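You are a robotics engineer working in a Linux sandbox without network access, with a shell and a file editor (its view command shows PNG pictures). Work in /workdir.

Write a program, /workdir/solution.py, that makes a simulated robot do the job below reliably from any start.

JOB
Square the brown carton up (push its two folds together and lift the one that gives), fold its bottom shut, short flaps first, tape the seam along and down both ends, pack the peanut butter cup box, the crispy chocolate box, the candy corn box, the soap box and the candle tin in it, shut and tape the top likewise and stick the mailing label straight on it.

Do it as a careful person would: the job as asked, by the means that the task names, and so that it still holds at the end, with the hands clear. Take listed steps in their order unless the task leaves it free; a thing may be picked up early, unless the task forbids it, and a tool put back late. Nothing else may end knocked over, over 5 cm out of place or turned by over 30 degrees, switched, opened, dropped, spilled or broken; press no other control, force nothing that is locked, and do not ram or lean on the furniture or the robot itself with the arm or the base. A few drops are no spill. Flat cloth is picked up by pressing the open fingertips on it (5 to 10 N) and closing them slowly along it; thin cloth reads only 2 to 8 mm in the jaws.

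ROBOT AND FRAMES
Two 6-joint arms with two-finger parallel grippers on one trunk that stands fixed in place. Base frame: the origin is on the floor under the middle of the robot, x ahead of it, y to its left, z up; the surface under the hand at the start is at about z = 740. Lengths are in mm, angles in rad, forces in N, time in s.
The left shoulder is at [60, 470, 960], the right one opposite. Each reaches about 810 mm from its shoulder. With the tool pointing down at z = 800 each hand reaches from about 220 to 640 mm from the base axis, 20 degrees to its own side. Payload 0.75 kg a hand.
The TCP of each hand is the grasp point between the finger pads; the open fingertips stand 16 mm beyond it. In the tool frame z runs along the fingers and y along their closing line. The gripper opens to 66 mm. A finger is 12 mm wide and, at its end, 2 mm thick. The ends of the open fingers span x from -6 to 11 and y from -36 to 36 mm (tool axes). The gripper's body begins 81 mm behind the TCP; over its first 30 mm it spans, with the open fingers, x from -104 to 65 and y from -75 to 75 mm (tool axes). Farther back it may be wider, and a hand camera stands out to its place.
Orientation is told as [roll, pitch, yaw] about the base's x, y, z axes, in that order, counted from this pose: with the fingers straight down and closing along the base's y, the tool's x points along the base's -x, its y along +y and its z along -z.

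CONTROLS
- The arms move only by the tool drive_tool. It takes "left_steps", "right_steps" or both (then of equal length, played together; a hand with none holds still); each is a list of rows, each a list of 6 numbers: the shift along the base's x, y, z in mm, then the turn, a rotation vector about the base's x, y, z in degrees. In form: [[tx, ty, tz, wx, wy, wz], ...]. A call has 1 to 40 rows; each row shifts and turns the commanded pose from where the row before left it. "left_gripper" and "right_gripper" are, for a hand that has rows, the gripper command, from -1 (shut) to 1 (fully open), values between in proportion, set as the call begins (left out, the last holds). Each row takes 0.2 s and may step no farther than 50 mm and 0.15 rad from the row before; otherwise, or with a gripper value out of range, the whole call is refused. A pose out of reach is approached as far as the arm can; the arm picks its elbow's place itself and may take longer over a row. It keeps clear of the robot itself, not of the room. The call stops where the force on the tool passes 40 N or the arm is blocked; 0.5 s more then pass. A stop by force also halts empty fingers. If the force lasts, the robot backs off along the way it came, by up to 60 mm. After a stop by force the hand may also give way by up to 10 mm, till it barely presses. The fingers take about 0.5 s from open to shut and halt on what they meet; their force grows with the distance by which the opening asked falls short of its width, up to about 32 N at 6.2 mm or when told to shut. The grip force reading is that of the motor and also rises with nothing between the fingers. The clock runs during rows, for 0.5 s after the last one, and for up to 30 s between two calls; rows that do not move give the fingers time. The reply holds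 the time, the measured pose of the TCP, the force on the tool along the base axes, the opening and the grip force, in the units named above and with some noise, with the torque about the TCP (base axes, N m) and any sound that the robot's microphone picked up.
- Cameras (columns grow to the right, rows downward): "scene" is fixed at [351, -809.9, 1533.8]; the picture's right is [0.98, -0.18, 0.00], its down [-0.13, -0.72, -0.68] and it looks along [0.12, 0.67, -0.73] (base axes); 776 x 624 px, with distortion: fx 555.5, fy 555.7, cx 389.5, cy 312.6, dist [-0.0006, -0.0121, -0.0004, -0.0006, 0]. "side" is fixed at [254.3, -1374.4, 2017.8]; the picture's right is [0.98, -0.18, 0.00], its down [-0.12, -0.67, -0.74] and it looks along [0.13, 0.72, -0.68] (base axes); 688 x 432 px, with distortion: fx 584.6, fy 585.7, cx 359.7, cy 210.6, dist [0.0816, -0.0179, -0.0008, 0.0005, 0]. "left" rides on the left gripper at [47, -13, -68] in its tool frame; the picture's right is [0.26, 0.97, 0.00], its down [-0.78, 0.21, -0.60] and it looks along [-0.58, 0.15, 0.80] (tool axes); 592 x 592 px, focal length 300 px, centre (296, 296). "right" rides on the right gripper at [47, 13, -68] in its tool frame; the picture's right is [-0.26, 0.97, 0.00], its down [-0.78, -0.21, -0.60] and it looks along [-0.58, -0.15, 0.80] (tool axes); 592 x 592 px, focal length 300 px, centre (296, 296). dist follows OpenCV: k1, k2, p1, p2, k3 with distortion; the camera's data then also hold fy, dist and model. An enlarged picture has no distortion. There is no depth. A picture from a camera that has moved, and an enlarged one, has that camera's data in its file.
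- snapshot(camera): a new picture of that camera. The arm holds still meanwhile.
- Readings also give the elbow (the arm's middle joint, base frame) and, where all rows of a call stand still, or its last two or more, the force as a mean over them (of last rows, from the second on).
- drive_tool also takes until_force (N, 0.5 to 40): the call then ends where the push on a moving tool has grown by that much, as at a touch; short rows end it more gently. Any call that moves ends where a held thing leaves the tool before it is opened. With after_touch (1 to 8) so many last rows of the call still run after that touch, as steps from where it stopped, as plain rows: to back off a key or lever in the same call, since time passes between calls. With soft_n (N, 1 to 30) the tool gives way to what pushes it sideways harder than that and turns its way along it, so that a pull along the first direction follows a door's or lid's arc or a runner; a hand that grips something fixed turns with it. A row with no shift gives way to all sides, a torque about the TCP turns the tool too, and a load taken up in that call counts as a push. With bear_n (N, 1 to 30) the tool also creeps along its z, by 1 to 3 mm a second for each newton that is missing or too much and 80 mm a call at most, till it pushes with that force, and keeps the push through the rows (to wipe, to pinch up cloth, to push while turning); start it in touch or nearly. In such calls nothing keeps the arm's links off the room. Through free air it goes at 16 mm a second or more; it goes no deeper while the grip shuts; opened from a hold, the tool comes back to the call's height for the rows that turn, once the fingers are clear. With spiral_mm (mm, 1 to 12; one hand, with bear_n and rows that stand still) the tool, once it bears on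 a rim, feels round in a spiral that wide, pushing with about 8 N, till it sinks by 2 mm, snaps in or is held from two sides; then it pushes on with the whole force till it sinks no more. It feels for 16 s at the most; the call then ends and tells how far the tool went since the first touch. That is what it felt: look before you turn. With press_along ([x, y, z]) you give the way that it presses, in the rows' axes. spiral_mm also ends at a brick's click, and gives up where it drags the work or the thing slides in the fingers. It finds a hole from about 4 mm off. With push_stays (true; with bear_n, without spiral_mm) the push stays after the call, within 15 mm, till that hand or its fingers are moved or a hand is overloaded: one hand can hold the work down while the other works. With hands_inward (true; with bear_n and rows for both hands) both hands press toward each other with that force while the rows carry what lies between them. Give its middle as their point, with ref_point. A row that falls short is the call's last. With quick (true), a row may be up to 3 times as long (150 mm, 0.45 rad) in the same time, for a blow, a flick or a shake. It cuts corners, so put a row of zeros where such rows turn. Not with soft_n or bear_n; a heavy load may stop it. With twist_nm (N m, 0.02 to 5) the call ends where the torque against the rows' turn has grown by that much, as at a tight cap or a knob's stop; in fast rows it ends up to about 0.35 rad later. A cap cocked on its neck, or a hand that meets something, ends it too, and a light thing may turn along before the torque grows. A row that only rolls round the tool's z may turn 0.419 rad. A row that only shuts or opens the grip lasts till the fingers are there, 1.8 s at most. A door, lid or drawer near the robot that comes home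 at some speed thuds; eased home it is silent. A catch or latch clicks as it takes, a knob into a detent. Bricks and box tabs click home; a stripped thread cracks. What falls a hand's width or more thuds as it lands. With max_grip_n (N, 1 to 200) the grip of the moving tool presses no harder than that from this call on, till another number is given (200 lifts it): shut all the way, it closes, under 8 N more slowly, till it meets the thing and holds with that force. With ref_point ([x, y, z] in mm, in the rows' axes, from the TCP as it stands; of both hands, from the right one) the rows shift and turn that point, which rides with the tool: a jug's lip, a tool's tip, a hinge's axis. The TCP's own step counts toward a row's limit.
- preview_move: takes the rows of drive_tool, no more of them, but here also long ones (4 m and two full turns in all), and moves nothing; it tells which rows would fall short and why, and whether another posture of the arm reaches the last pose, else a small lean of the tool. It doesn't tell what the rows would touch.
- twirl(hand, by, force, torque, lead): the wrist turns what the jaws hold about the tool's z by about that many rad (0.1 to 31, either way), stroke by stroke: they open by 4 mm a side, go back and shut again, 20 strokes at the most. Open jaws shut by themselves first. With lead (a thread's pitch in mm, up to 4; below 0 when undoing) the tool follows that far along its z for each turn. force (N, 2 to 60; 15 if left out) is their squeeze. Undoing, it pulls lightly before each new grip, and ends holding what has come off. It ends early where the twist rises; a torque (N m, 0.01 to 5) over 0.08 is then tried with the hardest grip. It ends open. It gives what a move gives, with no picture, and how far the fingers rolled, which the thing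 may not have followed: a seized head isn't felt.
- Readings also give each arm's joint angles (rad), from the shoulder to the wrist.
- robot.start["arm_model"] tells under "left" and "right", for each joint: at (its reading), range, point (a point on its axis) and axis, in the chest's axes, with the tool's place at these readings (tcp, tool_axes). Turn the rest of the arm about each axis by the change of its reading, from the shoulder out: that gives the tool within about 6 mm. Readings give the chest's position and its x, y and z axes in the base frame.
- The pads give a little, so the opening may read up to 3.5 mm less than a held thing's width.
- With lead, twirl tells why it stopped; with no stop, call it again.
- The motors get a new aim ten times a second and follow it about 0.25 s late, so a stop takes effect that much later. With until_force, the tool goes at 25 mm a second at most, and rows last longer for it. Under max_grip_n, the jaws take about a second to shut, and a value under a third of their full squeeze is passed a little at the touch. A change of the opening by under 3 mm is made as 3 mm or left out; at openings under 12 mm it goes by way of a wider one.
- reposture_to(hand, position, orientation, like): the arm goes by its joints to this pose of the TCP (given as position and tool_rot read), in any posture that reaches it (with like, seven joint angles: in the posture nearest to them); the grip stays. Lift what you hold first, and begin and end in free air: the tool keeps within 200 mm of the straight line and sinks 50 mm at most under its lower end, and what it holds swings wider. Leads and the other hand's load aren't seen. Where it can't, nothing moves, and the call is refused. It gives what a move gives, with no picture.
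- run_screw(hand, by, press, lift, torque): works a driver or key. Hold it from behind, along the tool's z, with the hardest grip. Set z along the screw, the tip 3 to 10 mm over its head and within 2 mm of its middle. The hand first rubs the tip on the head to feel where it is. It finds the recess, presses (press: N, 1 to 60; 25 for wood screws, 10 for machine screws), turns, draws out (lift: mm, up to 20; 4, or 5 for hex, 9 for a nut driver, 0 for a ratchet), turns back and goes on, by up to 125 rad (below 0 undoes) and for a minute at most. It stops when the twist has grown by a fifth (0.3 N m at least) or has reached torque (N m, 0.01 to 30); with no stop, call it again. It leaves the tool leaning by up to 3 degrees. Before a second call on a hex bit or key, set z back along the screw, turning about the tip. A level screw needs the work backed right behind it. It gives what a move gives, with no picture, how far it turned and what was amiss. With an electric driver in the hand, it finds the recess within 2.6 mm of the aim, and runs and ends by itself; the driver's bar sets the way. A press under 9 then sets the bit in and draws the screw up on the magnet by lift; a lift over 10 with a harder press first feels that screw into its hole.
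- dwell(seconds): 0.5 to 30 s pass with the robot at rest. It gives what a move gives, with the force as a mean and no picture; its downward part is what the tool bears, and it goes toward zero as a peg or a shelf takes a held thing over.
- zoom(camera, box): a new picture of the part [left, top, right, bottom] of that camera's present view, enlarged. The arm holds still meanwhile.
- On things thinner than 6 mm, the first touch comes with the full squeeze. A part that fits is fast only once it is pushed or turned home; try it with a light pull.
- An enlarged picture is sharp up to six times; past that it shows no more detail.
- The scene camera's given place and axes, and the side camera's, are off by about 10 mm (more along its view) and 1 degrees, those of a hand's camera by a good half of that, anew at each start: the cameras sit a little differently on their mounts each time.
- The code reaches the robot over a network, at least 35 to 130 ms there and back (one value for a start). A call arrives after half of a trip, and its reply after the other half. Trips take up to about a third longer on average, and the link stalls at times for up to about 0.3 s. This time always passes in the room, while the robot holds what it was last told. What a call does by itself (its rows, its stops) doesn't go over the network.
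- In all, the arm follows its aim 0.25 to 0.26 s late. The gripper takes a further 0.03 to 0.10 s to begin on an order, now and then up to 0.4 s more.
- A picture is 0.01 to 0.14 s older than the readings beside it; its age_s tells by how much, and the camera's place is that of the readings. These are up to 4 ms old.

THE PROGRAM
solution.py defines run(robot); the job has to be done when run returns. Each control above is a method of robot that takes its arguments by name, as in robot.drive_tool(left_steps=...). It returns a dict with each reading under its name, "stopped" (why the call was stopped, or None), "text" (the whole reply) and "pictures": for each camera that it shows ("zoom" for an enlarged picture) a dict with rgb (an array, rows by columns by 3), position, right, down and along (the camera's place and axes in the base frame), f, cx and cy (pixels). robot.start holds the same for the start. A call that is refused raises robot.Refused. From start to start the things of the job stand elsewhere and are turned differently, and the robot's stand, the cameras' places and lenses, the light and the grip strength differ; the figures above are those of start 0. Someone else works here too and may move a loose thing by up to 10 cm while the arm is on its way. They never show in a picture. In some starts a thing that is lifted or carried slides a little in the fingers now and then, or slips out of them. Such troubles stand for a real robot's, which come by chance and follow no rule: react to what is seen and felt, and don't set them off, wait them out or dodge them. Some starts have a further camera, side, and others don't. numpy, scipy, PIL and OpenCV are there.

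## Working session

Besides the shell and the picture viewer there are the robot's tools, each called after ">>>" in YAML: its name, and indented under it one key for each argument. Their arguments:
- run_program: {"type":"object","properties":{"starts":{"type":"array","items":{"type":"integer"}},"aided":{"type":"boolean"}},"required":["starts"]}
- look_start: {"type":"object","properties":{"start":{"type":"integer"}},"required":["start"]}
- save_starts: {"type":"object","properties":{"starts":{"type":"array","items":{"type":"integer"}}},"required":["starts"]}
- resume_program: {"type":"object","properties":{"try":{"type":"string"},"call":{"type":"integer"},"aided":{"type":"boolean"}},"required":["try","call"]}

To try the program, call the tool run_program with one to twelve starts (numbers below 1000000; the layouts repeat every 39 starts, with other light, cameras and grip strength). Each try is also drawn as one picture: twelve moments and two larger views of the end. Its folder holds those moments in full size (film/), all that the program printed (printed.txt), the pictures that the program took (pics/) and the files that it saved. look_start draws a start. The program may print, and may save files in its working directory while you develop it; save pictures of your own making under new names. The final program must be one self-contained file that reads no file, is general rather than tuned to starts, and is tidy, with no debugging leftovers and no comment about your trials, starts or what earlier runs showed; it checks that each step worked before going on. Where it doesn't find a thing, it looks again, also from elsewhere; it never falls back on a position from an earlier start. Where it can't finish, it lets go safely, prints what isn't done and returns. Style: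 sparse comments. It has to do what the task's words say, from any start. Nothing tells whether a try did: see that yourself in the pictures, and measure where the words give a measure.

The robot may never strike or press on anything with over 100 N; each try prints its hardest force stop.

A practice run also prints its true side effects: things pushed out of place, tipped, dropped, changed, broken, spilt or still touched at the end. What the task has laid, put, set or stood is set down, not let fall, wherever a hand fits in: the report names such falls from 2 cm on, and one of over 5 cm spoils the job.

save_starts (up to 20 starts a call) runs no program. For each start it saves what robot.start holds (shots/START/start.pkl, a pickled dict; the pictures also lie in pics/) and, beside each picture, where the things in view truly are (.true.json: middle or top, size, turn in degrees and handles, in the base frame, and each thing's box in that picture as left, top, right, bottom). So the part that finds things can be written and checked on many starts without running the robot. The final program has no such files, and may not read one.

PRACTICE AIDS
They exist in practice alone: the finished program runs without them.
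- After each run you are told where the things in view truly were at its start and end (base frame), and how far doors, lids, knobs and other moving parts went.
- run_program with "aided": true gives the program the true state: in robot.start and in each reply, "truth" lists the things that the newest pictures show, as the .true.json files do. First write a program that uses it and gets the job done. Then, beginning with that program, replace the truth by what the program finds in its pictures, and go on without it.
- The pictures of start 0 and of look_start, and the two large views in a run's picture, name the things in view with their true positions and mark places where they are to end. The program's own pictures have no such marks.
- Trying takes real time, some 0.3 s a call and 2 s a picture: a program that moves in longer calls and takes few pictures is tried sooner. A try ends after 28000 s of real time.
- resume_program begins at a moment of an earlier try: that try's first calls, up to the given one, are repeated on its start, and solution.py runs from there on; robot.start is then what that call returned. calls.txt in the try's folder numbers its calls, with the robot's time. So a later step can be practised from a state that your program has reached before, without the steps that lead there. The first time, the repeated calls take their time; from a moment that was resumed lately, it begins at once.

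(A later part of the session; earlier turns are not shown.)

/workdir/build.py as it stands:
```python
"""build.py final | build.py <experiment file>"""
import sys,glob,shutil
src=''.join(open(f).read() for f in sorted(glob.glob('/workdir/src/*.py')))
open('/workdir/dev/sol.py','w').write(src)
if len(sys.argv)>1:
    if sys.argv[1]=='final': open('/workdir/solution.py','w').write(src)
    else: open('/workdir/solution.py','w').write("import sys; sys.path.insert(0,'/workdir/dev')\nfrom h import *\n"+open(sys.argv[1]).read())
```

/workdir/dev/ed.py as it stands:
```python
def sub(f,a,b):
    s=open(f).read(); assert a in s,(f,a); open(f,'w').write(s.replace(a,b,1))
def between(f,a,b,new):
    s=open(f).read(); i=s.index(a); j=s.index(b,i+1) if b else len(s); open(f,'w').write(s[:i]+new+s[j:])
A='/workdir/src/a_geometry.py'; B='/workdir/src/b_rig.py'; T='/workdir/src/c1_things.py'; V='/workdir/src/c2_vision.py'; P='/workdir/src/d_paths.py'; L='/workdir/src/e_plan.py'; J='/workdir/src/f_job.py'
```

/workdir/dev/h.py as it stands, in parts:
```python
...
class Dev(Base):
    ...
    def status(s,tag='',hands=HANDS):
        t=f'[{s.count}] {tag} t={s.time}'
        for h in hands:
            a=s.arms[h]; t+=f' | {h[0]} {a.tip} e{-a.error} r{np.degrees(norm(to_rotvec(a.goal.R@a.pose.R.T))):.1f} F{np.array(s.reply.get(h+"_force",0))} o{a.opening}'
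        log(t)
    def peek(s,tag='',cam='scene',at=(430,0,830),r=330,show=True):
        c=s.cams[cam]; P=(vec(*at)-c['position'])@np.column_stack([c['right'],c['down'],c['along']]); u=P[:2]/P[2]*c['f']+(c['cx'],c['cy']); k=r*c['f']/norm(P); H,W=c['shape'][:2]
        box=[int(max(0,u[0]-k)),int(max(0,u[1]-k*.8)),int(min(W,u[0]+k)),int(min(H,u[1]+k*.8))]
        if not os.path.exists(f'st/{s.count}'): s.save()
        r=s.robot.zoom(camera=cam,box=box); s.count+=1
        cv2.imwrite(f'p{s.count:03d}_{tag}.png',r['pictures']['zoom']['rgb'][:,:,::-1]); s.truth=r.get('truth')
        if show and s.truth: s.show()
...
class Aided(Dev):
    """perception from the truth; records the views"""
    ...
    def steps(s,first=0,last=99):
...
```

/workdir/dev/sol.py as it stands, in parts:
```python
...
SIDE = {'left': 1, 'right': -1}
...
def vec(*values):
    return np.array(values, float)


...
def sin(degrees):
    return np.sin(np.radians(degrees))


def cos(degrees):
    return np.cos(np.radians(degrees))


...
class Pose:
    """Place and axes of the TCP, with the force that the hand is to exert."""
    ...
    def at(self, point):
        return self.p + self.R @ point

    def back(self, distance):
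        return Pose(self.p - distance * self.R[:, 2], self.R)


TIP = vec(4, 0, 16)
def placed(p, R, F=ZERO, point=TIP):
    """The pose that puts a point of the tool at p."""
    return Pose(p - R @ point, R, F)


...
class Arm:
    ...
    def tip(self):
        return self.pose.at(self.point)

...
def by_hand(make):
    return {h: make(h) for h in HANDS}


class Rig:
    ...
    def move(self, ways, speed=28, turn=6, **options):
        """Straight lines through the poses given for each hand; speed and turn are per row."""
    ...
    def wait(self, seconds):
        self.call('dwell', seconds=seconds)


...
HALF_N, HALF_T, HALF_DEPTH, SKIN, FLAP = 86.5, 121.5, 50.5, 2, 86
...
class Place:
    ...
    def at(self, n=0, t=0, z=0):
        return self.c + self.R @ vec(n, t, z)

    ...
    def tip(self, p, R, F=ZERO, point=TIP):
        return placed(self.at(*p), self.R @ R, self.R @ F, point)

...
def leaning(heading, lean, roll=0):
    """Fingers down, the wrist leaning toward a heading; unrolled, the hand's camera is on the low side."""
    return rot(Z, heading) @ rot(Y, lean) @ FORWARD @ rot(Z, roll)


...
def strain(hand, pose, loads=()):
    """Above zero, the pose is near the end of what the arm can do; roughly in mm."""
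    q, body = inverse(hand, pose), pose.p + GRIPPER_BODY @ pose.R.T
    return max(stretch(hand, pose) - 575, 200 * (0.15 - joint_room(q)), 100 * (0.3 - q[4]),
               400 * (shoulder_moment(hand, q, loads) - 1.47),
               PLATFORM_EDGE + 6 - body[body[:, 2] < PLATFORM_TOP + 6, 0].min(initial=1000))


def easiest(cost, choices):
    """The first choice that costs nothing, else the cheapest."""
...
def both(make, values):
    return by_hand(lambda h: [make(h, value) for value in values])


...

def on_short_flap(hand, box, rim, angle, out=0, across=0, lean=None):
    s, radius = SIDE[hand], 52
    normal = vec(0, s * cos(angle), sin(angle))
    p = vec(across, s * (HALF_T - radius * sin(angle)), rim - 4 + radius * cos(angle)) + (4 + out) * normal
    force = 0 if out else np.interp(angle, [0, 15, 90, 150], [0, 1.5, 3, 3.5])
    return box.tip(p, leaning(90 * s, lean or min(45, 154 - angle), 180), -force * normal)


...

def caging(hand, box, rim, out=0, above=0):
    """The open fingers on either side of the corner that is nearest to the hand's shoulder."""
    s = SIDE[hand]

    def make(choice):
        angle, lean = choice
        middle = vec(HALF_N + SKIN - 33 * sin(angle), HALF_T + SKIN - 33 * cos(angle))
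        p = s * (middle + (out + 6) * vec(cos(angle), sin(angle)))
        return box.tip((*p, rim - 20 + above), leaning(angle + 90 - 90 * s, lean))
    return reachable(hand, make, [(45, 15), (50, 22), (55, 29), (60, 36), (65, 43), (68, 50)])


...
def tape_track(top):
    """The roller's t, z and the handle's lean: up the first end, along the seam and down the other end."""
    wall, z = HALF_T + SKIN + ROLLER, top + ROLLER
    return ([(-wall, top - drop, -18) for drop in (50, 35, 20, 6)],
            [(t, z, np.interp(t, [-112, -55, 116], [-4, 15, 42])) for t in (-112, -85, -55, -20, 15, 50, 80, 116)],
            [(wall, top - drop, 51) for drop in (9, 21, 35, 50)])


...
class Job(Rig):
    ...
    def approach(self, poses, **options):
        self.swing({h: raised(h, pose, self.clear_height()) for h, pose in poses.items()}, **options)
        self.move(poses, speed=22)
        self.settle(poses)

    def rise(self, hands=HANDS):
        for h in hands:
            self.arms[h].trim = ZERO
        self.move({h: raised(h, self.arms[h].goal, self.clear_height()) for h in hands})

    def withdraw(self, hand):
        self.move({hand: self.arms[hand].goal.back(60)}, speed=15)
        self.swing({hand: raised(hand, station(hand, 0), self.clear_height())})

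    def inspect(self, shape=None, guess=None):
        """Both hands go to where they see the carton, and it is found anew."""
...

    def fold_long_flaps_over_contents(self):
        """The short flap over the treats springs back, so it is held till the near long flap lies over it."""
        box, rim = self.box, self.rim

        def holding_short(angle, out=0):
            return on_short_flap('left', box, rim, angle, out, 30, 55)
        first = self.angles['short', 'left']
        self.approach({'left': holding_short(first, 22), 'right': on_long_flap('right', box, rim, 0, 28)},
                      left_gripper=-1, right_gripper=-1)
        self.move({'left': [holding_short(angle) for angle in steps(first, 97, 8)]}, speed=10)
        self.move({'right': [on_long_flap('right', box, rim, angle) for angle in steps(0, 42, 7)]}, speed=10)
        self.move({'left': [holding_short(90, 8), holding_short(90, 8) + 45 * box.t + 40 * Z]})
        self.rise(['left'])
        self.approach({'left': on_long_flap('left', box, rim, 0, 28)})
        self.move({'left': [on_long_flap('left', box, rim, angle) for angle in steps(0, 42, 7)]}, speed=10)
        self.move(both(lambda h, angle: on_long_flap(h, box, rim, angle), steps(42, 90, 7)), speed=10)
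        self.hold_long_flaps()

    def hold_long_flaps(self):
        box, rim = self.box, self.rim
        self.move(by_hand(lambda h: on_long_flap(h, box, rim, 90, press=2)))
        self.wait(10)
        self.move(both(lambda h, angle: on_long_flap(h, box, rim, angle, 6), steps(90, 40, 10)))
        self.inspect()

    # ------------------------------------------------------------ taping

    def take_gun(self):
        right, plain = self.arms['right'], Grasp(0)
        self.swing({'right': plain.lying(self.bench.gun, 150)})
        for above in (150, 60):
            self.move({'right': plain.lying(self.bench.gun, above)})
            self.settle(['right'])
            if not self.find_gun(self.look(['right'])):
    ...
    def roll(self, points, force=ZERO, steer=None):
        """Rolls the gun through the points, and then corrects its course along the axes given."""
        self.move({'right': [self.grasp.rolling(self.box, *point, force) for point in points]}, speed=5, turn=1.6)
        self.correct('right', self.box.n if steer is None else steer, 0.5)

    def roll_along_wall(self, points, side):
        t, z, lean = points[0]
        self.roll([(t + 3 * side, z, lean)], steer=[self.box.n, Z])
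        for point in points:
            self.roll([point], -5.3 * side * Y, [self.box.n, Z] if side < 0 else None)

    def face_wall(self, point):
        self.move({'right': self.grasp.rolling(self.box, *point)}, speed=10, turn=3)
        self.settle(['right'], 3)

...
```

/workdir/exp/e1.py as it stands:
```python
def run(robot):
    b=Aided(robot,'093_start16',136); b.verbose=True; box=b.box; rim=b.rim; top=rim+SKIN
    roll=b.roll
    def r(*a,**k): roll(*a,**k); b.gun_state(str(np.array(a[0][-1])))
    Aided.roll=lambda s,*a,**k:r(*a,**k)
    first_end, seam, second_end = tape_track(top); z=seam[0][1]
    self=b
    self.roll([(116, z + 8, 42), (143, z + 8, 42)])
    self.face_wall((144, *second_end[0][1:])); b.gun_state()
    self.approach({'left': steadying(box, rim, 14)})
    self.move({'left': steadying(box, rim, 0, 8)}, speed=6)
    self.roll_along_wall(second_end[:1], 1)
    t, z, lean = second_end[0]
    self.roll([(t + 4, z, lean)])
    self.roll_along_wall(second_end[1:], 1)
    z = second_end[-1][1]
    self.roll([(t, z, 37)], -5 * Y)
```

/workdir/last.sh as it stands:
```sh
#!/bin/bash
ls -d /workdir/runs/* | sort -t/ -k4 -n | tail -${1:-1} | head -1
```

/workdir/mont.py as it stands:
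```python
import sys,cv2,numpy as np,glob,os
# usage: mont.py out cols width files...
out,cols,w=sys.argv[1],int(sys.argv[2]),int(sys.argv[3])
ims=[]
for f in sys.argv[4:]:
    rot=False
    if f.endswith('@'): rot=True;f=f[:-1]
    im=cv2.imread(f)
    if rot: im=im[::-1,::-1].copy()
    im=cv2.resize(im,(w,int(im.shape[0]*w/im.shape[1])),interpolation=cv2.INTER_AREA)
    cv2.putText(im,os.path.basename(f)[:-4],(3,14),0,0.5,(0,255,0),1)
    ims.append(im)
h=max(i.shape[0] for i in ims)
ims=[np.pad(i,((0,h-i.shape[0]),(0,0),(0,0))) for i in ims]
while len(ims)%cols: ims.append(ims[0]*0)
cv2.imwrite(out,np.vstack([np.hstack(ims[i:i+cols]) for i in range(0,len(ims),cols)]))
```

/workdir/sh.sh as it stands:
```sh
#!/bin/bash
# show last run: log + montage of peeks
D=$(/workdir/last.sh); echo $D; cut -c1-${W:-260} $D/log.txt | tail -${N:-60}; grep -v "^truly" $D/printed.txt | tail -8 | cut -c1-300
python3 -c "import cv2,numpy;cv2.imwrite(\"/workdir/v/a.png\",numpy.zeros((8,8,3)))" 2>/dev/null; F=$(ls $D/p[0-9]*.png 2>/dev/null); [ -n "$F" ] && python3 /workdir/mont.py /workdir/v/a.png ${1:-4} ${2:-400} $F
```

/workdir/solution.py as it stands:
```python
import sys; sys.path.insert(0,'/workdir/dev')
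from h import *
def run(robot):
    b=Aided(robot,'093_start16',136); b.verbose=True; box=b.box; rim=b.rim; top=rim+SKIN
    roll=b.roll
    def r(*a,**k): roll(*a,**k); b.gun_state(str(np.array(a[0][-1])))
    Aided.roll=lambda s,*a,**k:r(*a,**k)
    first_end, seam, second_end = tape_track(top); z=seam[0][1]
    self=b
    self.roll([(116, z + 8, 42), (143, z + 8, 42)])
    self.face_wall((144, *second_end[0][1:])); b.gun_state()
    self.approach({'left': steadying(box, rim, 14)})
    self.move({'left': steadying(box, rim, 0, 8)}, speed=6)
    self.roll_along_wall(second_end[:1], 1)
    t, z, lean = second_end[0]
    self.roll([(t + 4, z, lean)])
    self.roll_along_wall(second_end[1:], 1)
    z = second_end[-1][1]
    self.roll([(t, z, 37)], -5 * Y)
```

```bash
cd /workdir; python3 - <<'E'
import sys; sys.path.insert(0,'dev')
from ed import *
between(P,"def on_short_flap(","def caging(",'''def on_short_flap(hand, box, rim, angle, out=0):
    s, radius = SIDE[hand], 52
    normal = vec(0, s * cos(angle), sin(angle))
    p = vec(0, s * (HALF_T - radius * sin(angle)), rim - 4 + radius * cos(angle)) + (4 + out) * normal
    force = 0 if out else np.interp(angle, [0, 15, 90, 150], [0, 1.5, 3, 3.5])
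    return box.tip(p, leaning(90 * s, min(45, 154 - angle), 180), -force * normal)


def bracing(box, rim, angle, out=0, side=0):
    """One left finger on the short flap, the other one outside the far long flap."""
    pose = on_short_flap('left', box, rim, angle, out)
    return placed(pose.at(TIP) + (63 - 3 * side) * box.n, box.R @ leaning(90, 62), pose.F - side * box.n)


def on_long_flap(hand, box, rim, angle, out=0, press=0, along=0, side=0):
    s = SIDE[hand]

    def make(heading, angle=90):
        normal = vec(s * cos(angle), 0, sin(angle))
        p = vec(s * (HALF_N - 62 * sin(angle)), along + 18 * s, rim + 62 * cos(angle)) + (3 + out) * normal
        force = press + (0 if out else np.interp(angle, [0, 15, 90], [0, 1.5, 3.5]))
        return box.tip(p, leaning(heading, 47), -force * normal - s * side * X)
    headings = range(70, 125, 5) if hand == 'left' else range(-150, -180, -5)
    return make(easiest(lambda heading: max(strain(hand, make(heading, a)) for a in (0, 90)), headings), angle)


''')
between(J,"    def fold_long_flaps_over_contents(","    # ------------------------------------------------------------ taping",'''    def fold_long_flaps_over_contents(self):
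        """The short flap over the treats springs back, so it is held till the near long flap lies over it."""
        box, rim, along = self.box, self.rim, 45

        def long(h, angle, **how):
            return on_long_flap(h, box, rim, angle, along=along, **how)

        def balance(angle):
            return min(angle / 8, 2 * cos(angle))
        short, first = self.angles['short', 'left'], by_hand(lambda h: min(self.angles['long', h], 60))
        self.approach({'left': bracing(box, rim, short, 22), 'right': long('right', first['right'], out=28)},
                      left_gripper=1, right_gripper=-1)
        self.move({'left': [bracing(box, rim, angle) for angle in steps(short, 97, 8)]}, speed=10)
        angles = steps(first['right'], 90, 7)
        self.move({'left': [bracing(box, rim, 97, side=balance(angle)) for angle in angles],
                   'right': [long('right', angle) for angle in angles]}, speed=10)
        free = bracing(box, rim, 88, 4)
        self.move({'left': [free, free + 90 * box.t + 35 * Z], 'right': long('right', 90, press=3)}, speed=15)
        self.rise(['left'])
        self.approach({'left': long('left', first['left'], out=28)}, left_gripper=-1)
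        angles = steps(first['left'], 90, 7)
        self.move({'left': [long('left', angle) for angle in angles],
                   'right': [long('right', 90, press=3, side=balance(angle)) for angle in angles]}, speed=10)
        self.hold_long_flaps(along)

    def hold_long_flaps(self, along=0):
        box, rim = self.box, self.rim
        self.move(by_hand(lambda h: on_long_flap(h, box, rim, 90, press=2, along=along)))
        self.wait(10)
        self.move(both(lambda h, angle: on_long_flap(h, box, rim, angle, 6, along=along), steps(90, 40, 10)))
        self.inspect()

''')
sub(J,"""        self.move({hand: self.arms[hand].goal.back(60)}, speed=15)
""","""        free = Pose(self.arms[hand].goal.p + 12 * Z, self.arms[hand].goal.R)
        self.move({hand: [free, free.back(50)]}, speed=15)
""")
sub(L,"for drop in (9, 21, 35, 50)]","for drop in (9, 23, 38, 54)]")
sub(J,"""        self.roll_along_wall(second_end[1:], 1)
        z = second_end[-1][1]
""","""        self.roll_along_wall(second_end[1:], 1)
        z = second_end[-1][1]
        for force in (6, 7):
            if self.heard.count('rip') < cells + 3:
                z -= 4
                self.roll([(t, z, lean)], -force * Y)
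""")
sub(J,"""        self.roll([(116, z + 8, 42), (143, z + 8, 42)])
        self.face_wall((144,""","""        cells = self.heard.count('rip')
        self.roll([(116, z + 8, 42), (148, z + 8, 42)])
        self.face_wall((146,""")
E
cat > exp/full.py <<'E'
def run(robot):
    b=Aided(robot,'093_start16',338); b.verbose=True
    b.steps(11,14)
E
python3 build.py exp/full.py;  python3 dev/sim.py 16 6 28 | grep "fold\|hold"
```

```text
(no output)
```

>>> resume_program:
  try: "093_start16"
  call: 338
  aided: true

```text
start 16: the program ran to its end; ended at 682 s after 15 calls; force stops 1, the hardest at 44 N; side effects: parcel back is still touched; parcel front top is still touched; picture: runs/095_start16/film.png
truly, at the start (base frame, mm): brown carton middle [439.0, 75.0, 742.0], turned -90.0 degrees; peanut butter cup box middle [611.0, 437.0, 760.0], turned -6.0 degrees; brown carton inside top [394.0, 75.0, 828.0], turned -90.0 degrees; crispy chocolate box middle [601.0, 345.0, 759.0], turned -4.0 degrees; candy corn box middle [477.0, 452.0, 761.0], turned -9.0 degrees; soap box middle [472.0, 359.0, 761.0], turned -6.0 degrees; candle tin middle [384.0, 408.0, 764.0], turned -96.0 degrees; mailing label middle [464.0, -469.0, 821.0], turned -90.0 degrees; brown carton back bottom flap middle [345.0, -95.0, 752.0], turned to 0.0 degrees (shut 90.0, open 0.0); brown carton front bottom flap middle [345.0, 75.0, 742.0], turned to 0.0 degrees (shut 90.0, open 0.0); brown carton left bottom flap middle [349.0, 110.0, 749.0], turned to 0.0 degrees (shut 90.0, open 0.0); brown carton back wall middle [439.0, -95.0, 752.0], turned to 178.0 degrees (shut 90.0, open 0.0); brown carton right bottom flap middle [349.0, -130.0, 745.0],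 turned to -0.0 degrees (shut 90.0, open 0.0); brown carton left wall middle [439.0, 110.0, 749.0], turned to 2.0 degrees (shut 90.0, open 0.0); brown carton right wall middle [439.0, -130.0, 745.0], turned to 2.0 degrees (shut 90.0, open 0.0); brown carton back top flap middle [533.0, -95.0, 752.0], turned to 0.0 degrees (shut 90.0, open 0.0)
truly, at the end (base frame, mm): brown carton middle [490.0, 140.0, 792.0], turned -41.0 degrees; peanut butter cup box middle [388.0, 62.0, 761.0], turned -41.0 degrees; brown carton inside top [433.0, 74.0, 748.0], turned -41.0 degrees; crispy chocolate box middle [430.0, 127.0, 760.0], turned -40.0 degrees; candy corn box middle [427.0, 126.0, 788.0], turned -40.0 degrees; soap box middle [363.0, 86.0, 792.0], turned -40.0 degrees; candle tin middle [418.0, 44.0, 791.0], turned -125.0 degrees; mailing label middle [464.0, -469.0, 821.0], turned -90.0 degrees; brown carton left top flap middle [373.0, 128.0, 860.0], turned to 60.7 degrees (shut 90.0, open 0.0); brown carton back top flap middle [382.0, 5.0, 886.0], turned to 1.2 degrees (shut 90.0, open 0.0); brown carton front top flap middle [490.0, 139.0, 886.0], turned to 0.8 degrees (shut 90.0, open 0.0); brown carton back wall middle [381.0, 4.0, 792.0], turned to 92.2 degrees (shut 90.0, open 0.0); brown carton right top flap middle [494.0, 20.0, 838.0], turned to 92.1 degrees (shut 90.0, open 0.0); brown carton back bottom flap middle [410.0, 37.0, 742.0], turned to 90.0 degrees (shut 90.0, open 0.0); brown carton left wall middle [343.0, 151.0, 792.0], turned to 87.8 degrees (shut 90.0, open 0.0); brown carton left bottom flap middle [377.0, 125.0, 745.0], turned to 89.7 degrees (shut 90.0, open 0.0)
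truly, parts that move: brown carton back bottom flap turns from 90 (shut) to 0 (open) degrees: 0 at the start, 0 to 90.3 on the way, 90 at the end; brown carton front bottom flap turns from 90 (shut) to 0 (open) degrees: 0 at the start, 0 to 90.4 on the way, 90 at the end; brown carton left bottom flap turns from 90 (shut) to 0 (open) degrees: 0 at the start, 0 to 94.9 on the way, 89.7 at the end; brown carton back wall turns from 90 (shut) to 0 (open) degrees: 178 at the start, 92.2 to 178 on the way, 92.2 at the end; brown carton right bottom flap turns from 90 (shut) to 0 (open) degrees: -0 at the start, -0 to 93.8 on the way, 90.2 at the end; brown carton left wall turns from 90 (shut) to 0 (open) degrees: 2 at the start, 2 to 87.8 on the way, 87.8 at the end; brown carton right wall turns from 90 (shut) to 0 (open) degrees: 2 at the start, 2 to 87.8 on the way, 87.8 at the end; brown carton back top flap turns from 90 (shut) to 0 (open) degrees: 0 at the start, 0 to 3 on the way, 1.2 at the end
```

```bash
cd /workdir; N=90 W=200 ./sh.sh 3 600
```

```text
/workdir/runs/095_start16
--- 11 fold_long_flaps_over_contents call 338 t=652.6
STOP 352 stopped in row 16 (left hand): the force on the tool passed its limit at 44 N (the readings are from after the
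TROUBLE stopped in row 16 (left hand): the force on the tool passed its limit at 44 N (the readings are from after the stop); the commanded pose is now the measured one
[352]  t=682.0 | l [420.9  96.5 877.6] e[-0. -0. -0.] r0.0 F[-1.   1.7  4.5] o0.0 | r [341.1  34.9 833.5] e[-0. -0. -0.] r0.0 F[-0.6 -1.3 -1. ] o0.0
      C [490.0, 140.0, 792.0] y-41.0 t90, back B=90, back T=1, back wall=92, front T=1, left B=90, left T=61, left wall=88, right T=92
```

View /workdir/v/a.png

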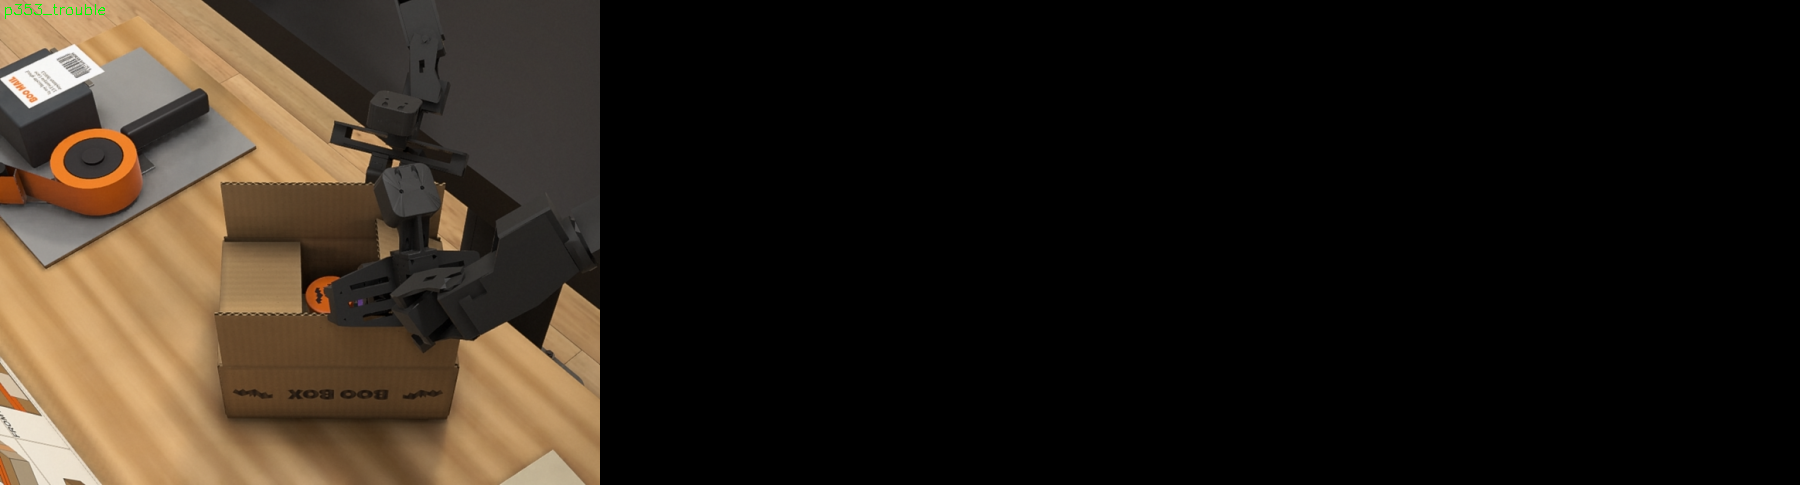

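```bash
cd /workdir; cat > exp/e1.py <<'E'
def run(robot):
    self=b=Aided(robot,'093_start16',338); b.verbose=True
    box, rim, along = self.box, self.rim, 45
    def long(h, angle, **how): return on_long_flap(h, box, rim, angle, along=along, **how)
    def balance(angle): return min(angle / 8, 2 * cos(angle))
    def pk(t): b.status(t); b.peek(t,at=(380,30,850),r=200); b.peek(t,cam='side',at=(380,30,850),r=200,show=False)
    short, first = self.angles['short', 'left'], by_hand(lambda h: min(self.angles['long', h], 60))
    self.approach({'left': bracing(box, rim, short, 22), 'right': long('right', first['right'], out=28)},left_gripper=1, right_gripper=-1)
    self.move({'left': [bracing(box, rim, angle) for angle in steps(short, 97, 8)]}, speed=10); pk('B')
    for angles in ([0,7],[14,21]):
        self.move({'left': [bracing(box, rim, 97, side=balance(angle)) for angle in angles],'right': [long('right', angle) for angle in angles]}, speed=10); pk('a')
E
python3 build.py exp/e1.py
```

```text
(no output)
```

>>> resume_program:
  try: "093_start16"
  call: 338
  aided: true

```text
start 16: the program ran to its end; ended at 668 s after 14 calls; force stops 0; side effects: parcel is still touched; parcel left top is still touched; parcel back top is still touched; picture: runs/096_start16/film.png
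truly, at the start (base frame, mm): brown carton middle [439.0, 75.0, 742.0], turned -90.0 degrees; peanut butter cup box middle [611.0, 437.0, 760.0], turned -6.0 degrees; brown carton inside top [394.0, 75.0, 828.0], turned -90.0 degrees; crispy chocolate box middle [601.0, 345.0, 759.0], turned -4.0 degrees; candy corn box middle [477.0, 452.0, 761.0], turned -9.0 degrees; soap box middle [472.0, 359.0, 761.0], turned -6.0 degrees; candle tin middle [384.0, 408.0, 764.0], turned -96.0 degrees; mailing label middle [464.0, -469.0, 821.0], turned -90.0 degrees; brown carton back bottom flap middle [345.0, -95.0, 752.0], turned to 0.0 degrees (shut 90.0, open 0.0); brown carton front bottom flap middle [345.0, 75.0, 742.0], turned to 0.0 degrees (shut 90.0, open 0.0); brown carton left bottom flap middle [349.0, 110.0, 749.0], turned to 0.0 degrees (shut 90.0, open 0.0); brown carton back wall middle [439.0, -95.0, 752.0], turned to 178.0 degrees (shut 90.0, open 0.0); brown carton right bottom flap middle [349.0, -130.0, 745.0], turned to -0.0 degrees (shut 90.0, open 0.0); brown carton left wall middle [439.0, 110.0, 749.0], turned to 2.0 degrees (shut 90.0, open 0.0); brown carton right wall middle [439.0, -130.0, 745.0], turned to 2.0 degrees (shut 90.0, open 0.0); brown carton back top flap middle [533.0, -95.0, 752.0], turned to 0.0 degrees (shut 90.0, open 0.0)
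truly, at the end (base frame, mm): brown carton middle [453.0, 23.0, 792.0], turned -89.0 degrees; peanut butter cup box middle [327.0, 47.0, 761.0], turned -89.0 degrees; crispy chocolate box middle [403.0, 59.0, 760.0], turned -89.0 degrees; candy corn box middle [402.0, 60.0, 788.0], turned -88.0 degrees; soap box middle [328.0, 81.0, 792.0], turned -88.0 degrees; candle tin middle [334.0, 13.0, 791.0], turned -173.0 degrees; mailing label middle [464.0, -469.0, 821.0], turned -90.0 degrees; brown carton back top flap middle [287.0, 13.0, 886.0], turned to 10.1 degrees (shut 90.0, open 0.0); brown carton left top flap middle [366.0, 98.0, 830.0], turned to 101.8 degrees (shut 90.0, open 0.0); brown carton left wall middle [363.0, 140.0, 792.0], turned to 87.8 degrees (shut 90.0, open 0.0); brown carton front top flap middle [452.0, 23.0, 886.0], turned to 0.6 degrees (shut 90.0, open 0.0); brown carton left bottom flap middle [366.0, 97.0, 745.0], turned to 89.7 degrees (shut 90.0, open 0.0); brown carton back wall middle [279.0, 13.0, 792.0], turned to 92.2 degrees (shut 90.0, open 0.0); brown carton front bottom flap middle [409.0, 22.0, 742.0], turned to 90.0 degrees (shut 90.0, open 0.0); brown carton right top flap middle [366.0, -60.0, 837.0], turned to 92.6 degrees (shut 90.0, open 0.0); brown carton back bottom flap middle [322.0, 14.0, 742.0], turned to 90.0 degrees (shut 90.0, open 0.0)
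truly, parts that move: brown carton back bottom flap turns from 90 (shut) to 0 (open) degrees: 0 at the start, 0 to 90 on the way, 90 at the end; brown carton front bottom flap turns from 90 (shut) to 0 (open) degrees: 0 at the start, 0 to 90 on the way, 90 at the end; brown carton left bottom flap turns from 90 (shut) to 0 (open) degrees: 0 at the start, 0 to 89.7 on the way, 89.7 at the end; brown carton back wall turns from 90 (shut) to 0 (open) degrees: 178 at the start, 92.2 to 178 on the way, 92.2 at the end; brown carton right bottom flap turns from 90 (shut) to 0 (open) degrees: -0 at the start, -0 to 90.2 on the way, 90.1 at the end; brown carton left wall turns from 90 (shut) to 0 (open) degrees: 2 at the start, 2 to 87.8 on the way, 87.8 at the end; brown carton right wall turns from 90 (shut) to 0 (open) degrees: 2 at the start, 2 to 87.8 on the way, 87.8 at the end; brown carton back top flap turns from 90 (shut) to 0 (open) degrees: 0 at the start, 0 to 10.1 on the way, 10.1 at the end
```

```bash
cd /workdir; N=90 W=200 ./sh.sh 2 600
```

```text
/workdir/runs/096_start16
[344] B t=664.6 | l [425.5  87.4 836.2] e[-1.3 -1.  -0.4] r0.8 F[-2.7  2.5  4.2] o65.8 | r [247.3  43.5 906.7] e[-0.4  0.5  1.4] r0.4 F[ 0.7  0.3 -1.9] o0.0
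      C [452.0, 22.0, 792.0] y-89.0 t90, back B=90, back T=1, back wall=92, front T=1, left B=90, left T=99, left wall=88, right B=90, right T=93
[347] a t=666.4 | l [421.3  85.1 833.1] e[-2.9 -3.2 -3.5] r1.0 F[ 3.7 -2.   0.8] o65.8 | r [277.4  44.8 904.5] e[-5.3  1.1 -0.4] r0.6 F[-2.9 -4.6  1. ] o0.0
      C [452.0, 22.0, 792.0] y-89.0 t90, back B=90, back T=3, back wall=92, front T=1, left B=90, left T=102, left wall=88, right B=90, right T=93
[350] a t=667.8 | l [421.2  86.5 833.7] e[-0.1 -1.8 -2.9] r0.8 F[ 7.9 -3.7  0.1] o66.0 | r [285.1  48.3 902.4] e[-12.4   4.4   0.4] r1.6 F[-5.6 -4.8  1.2] o0.0
      C [453.0, 23.0, 792.0] y-89.0 t90, back B=90, back T=10, back wall=92, front T=1, left B=90, left T=102, left wall=88, right B=90, right T=93
```

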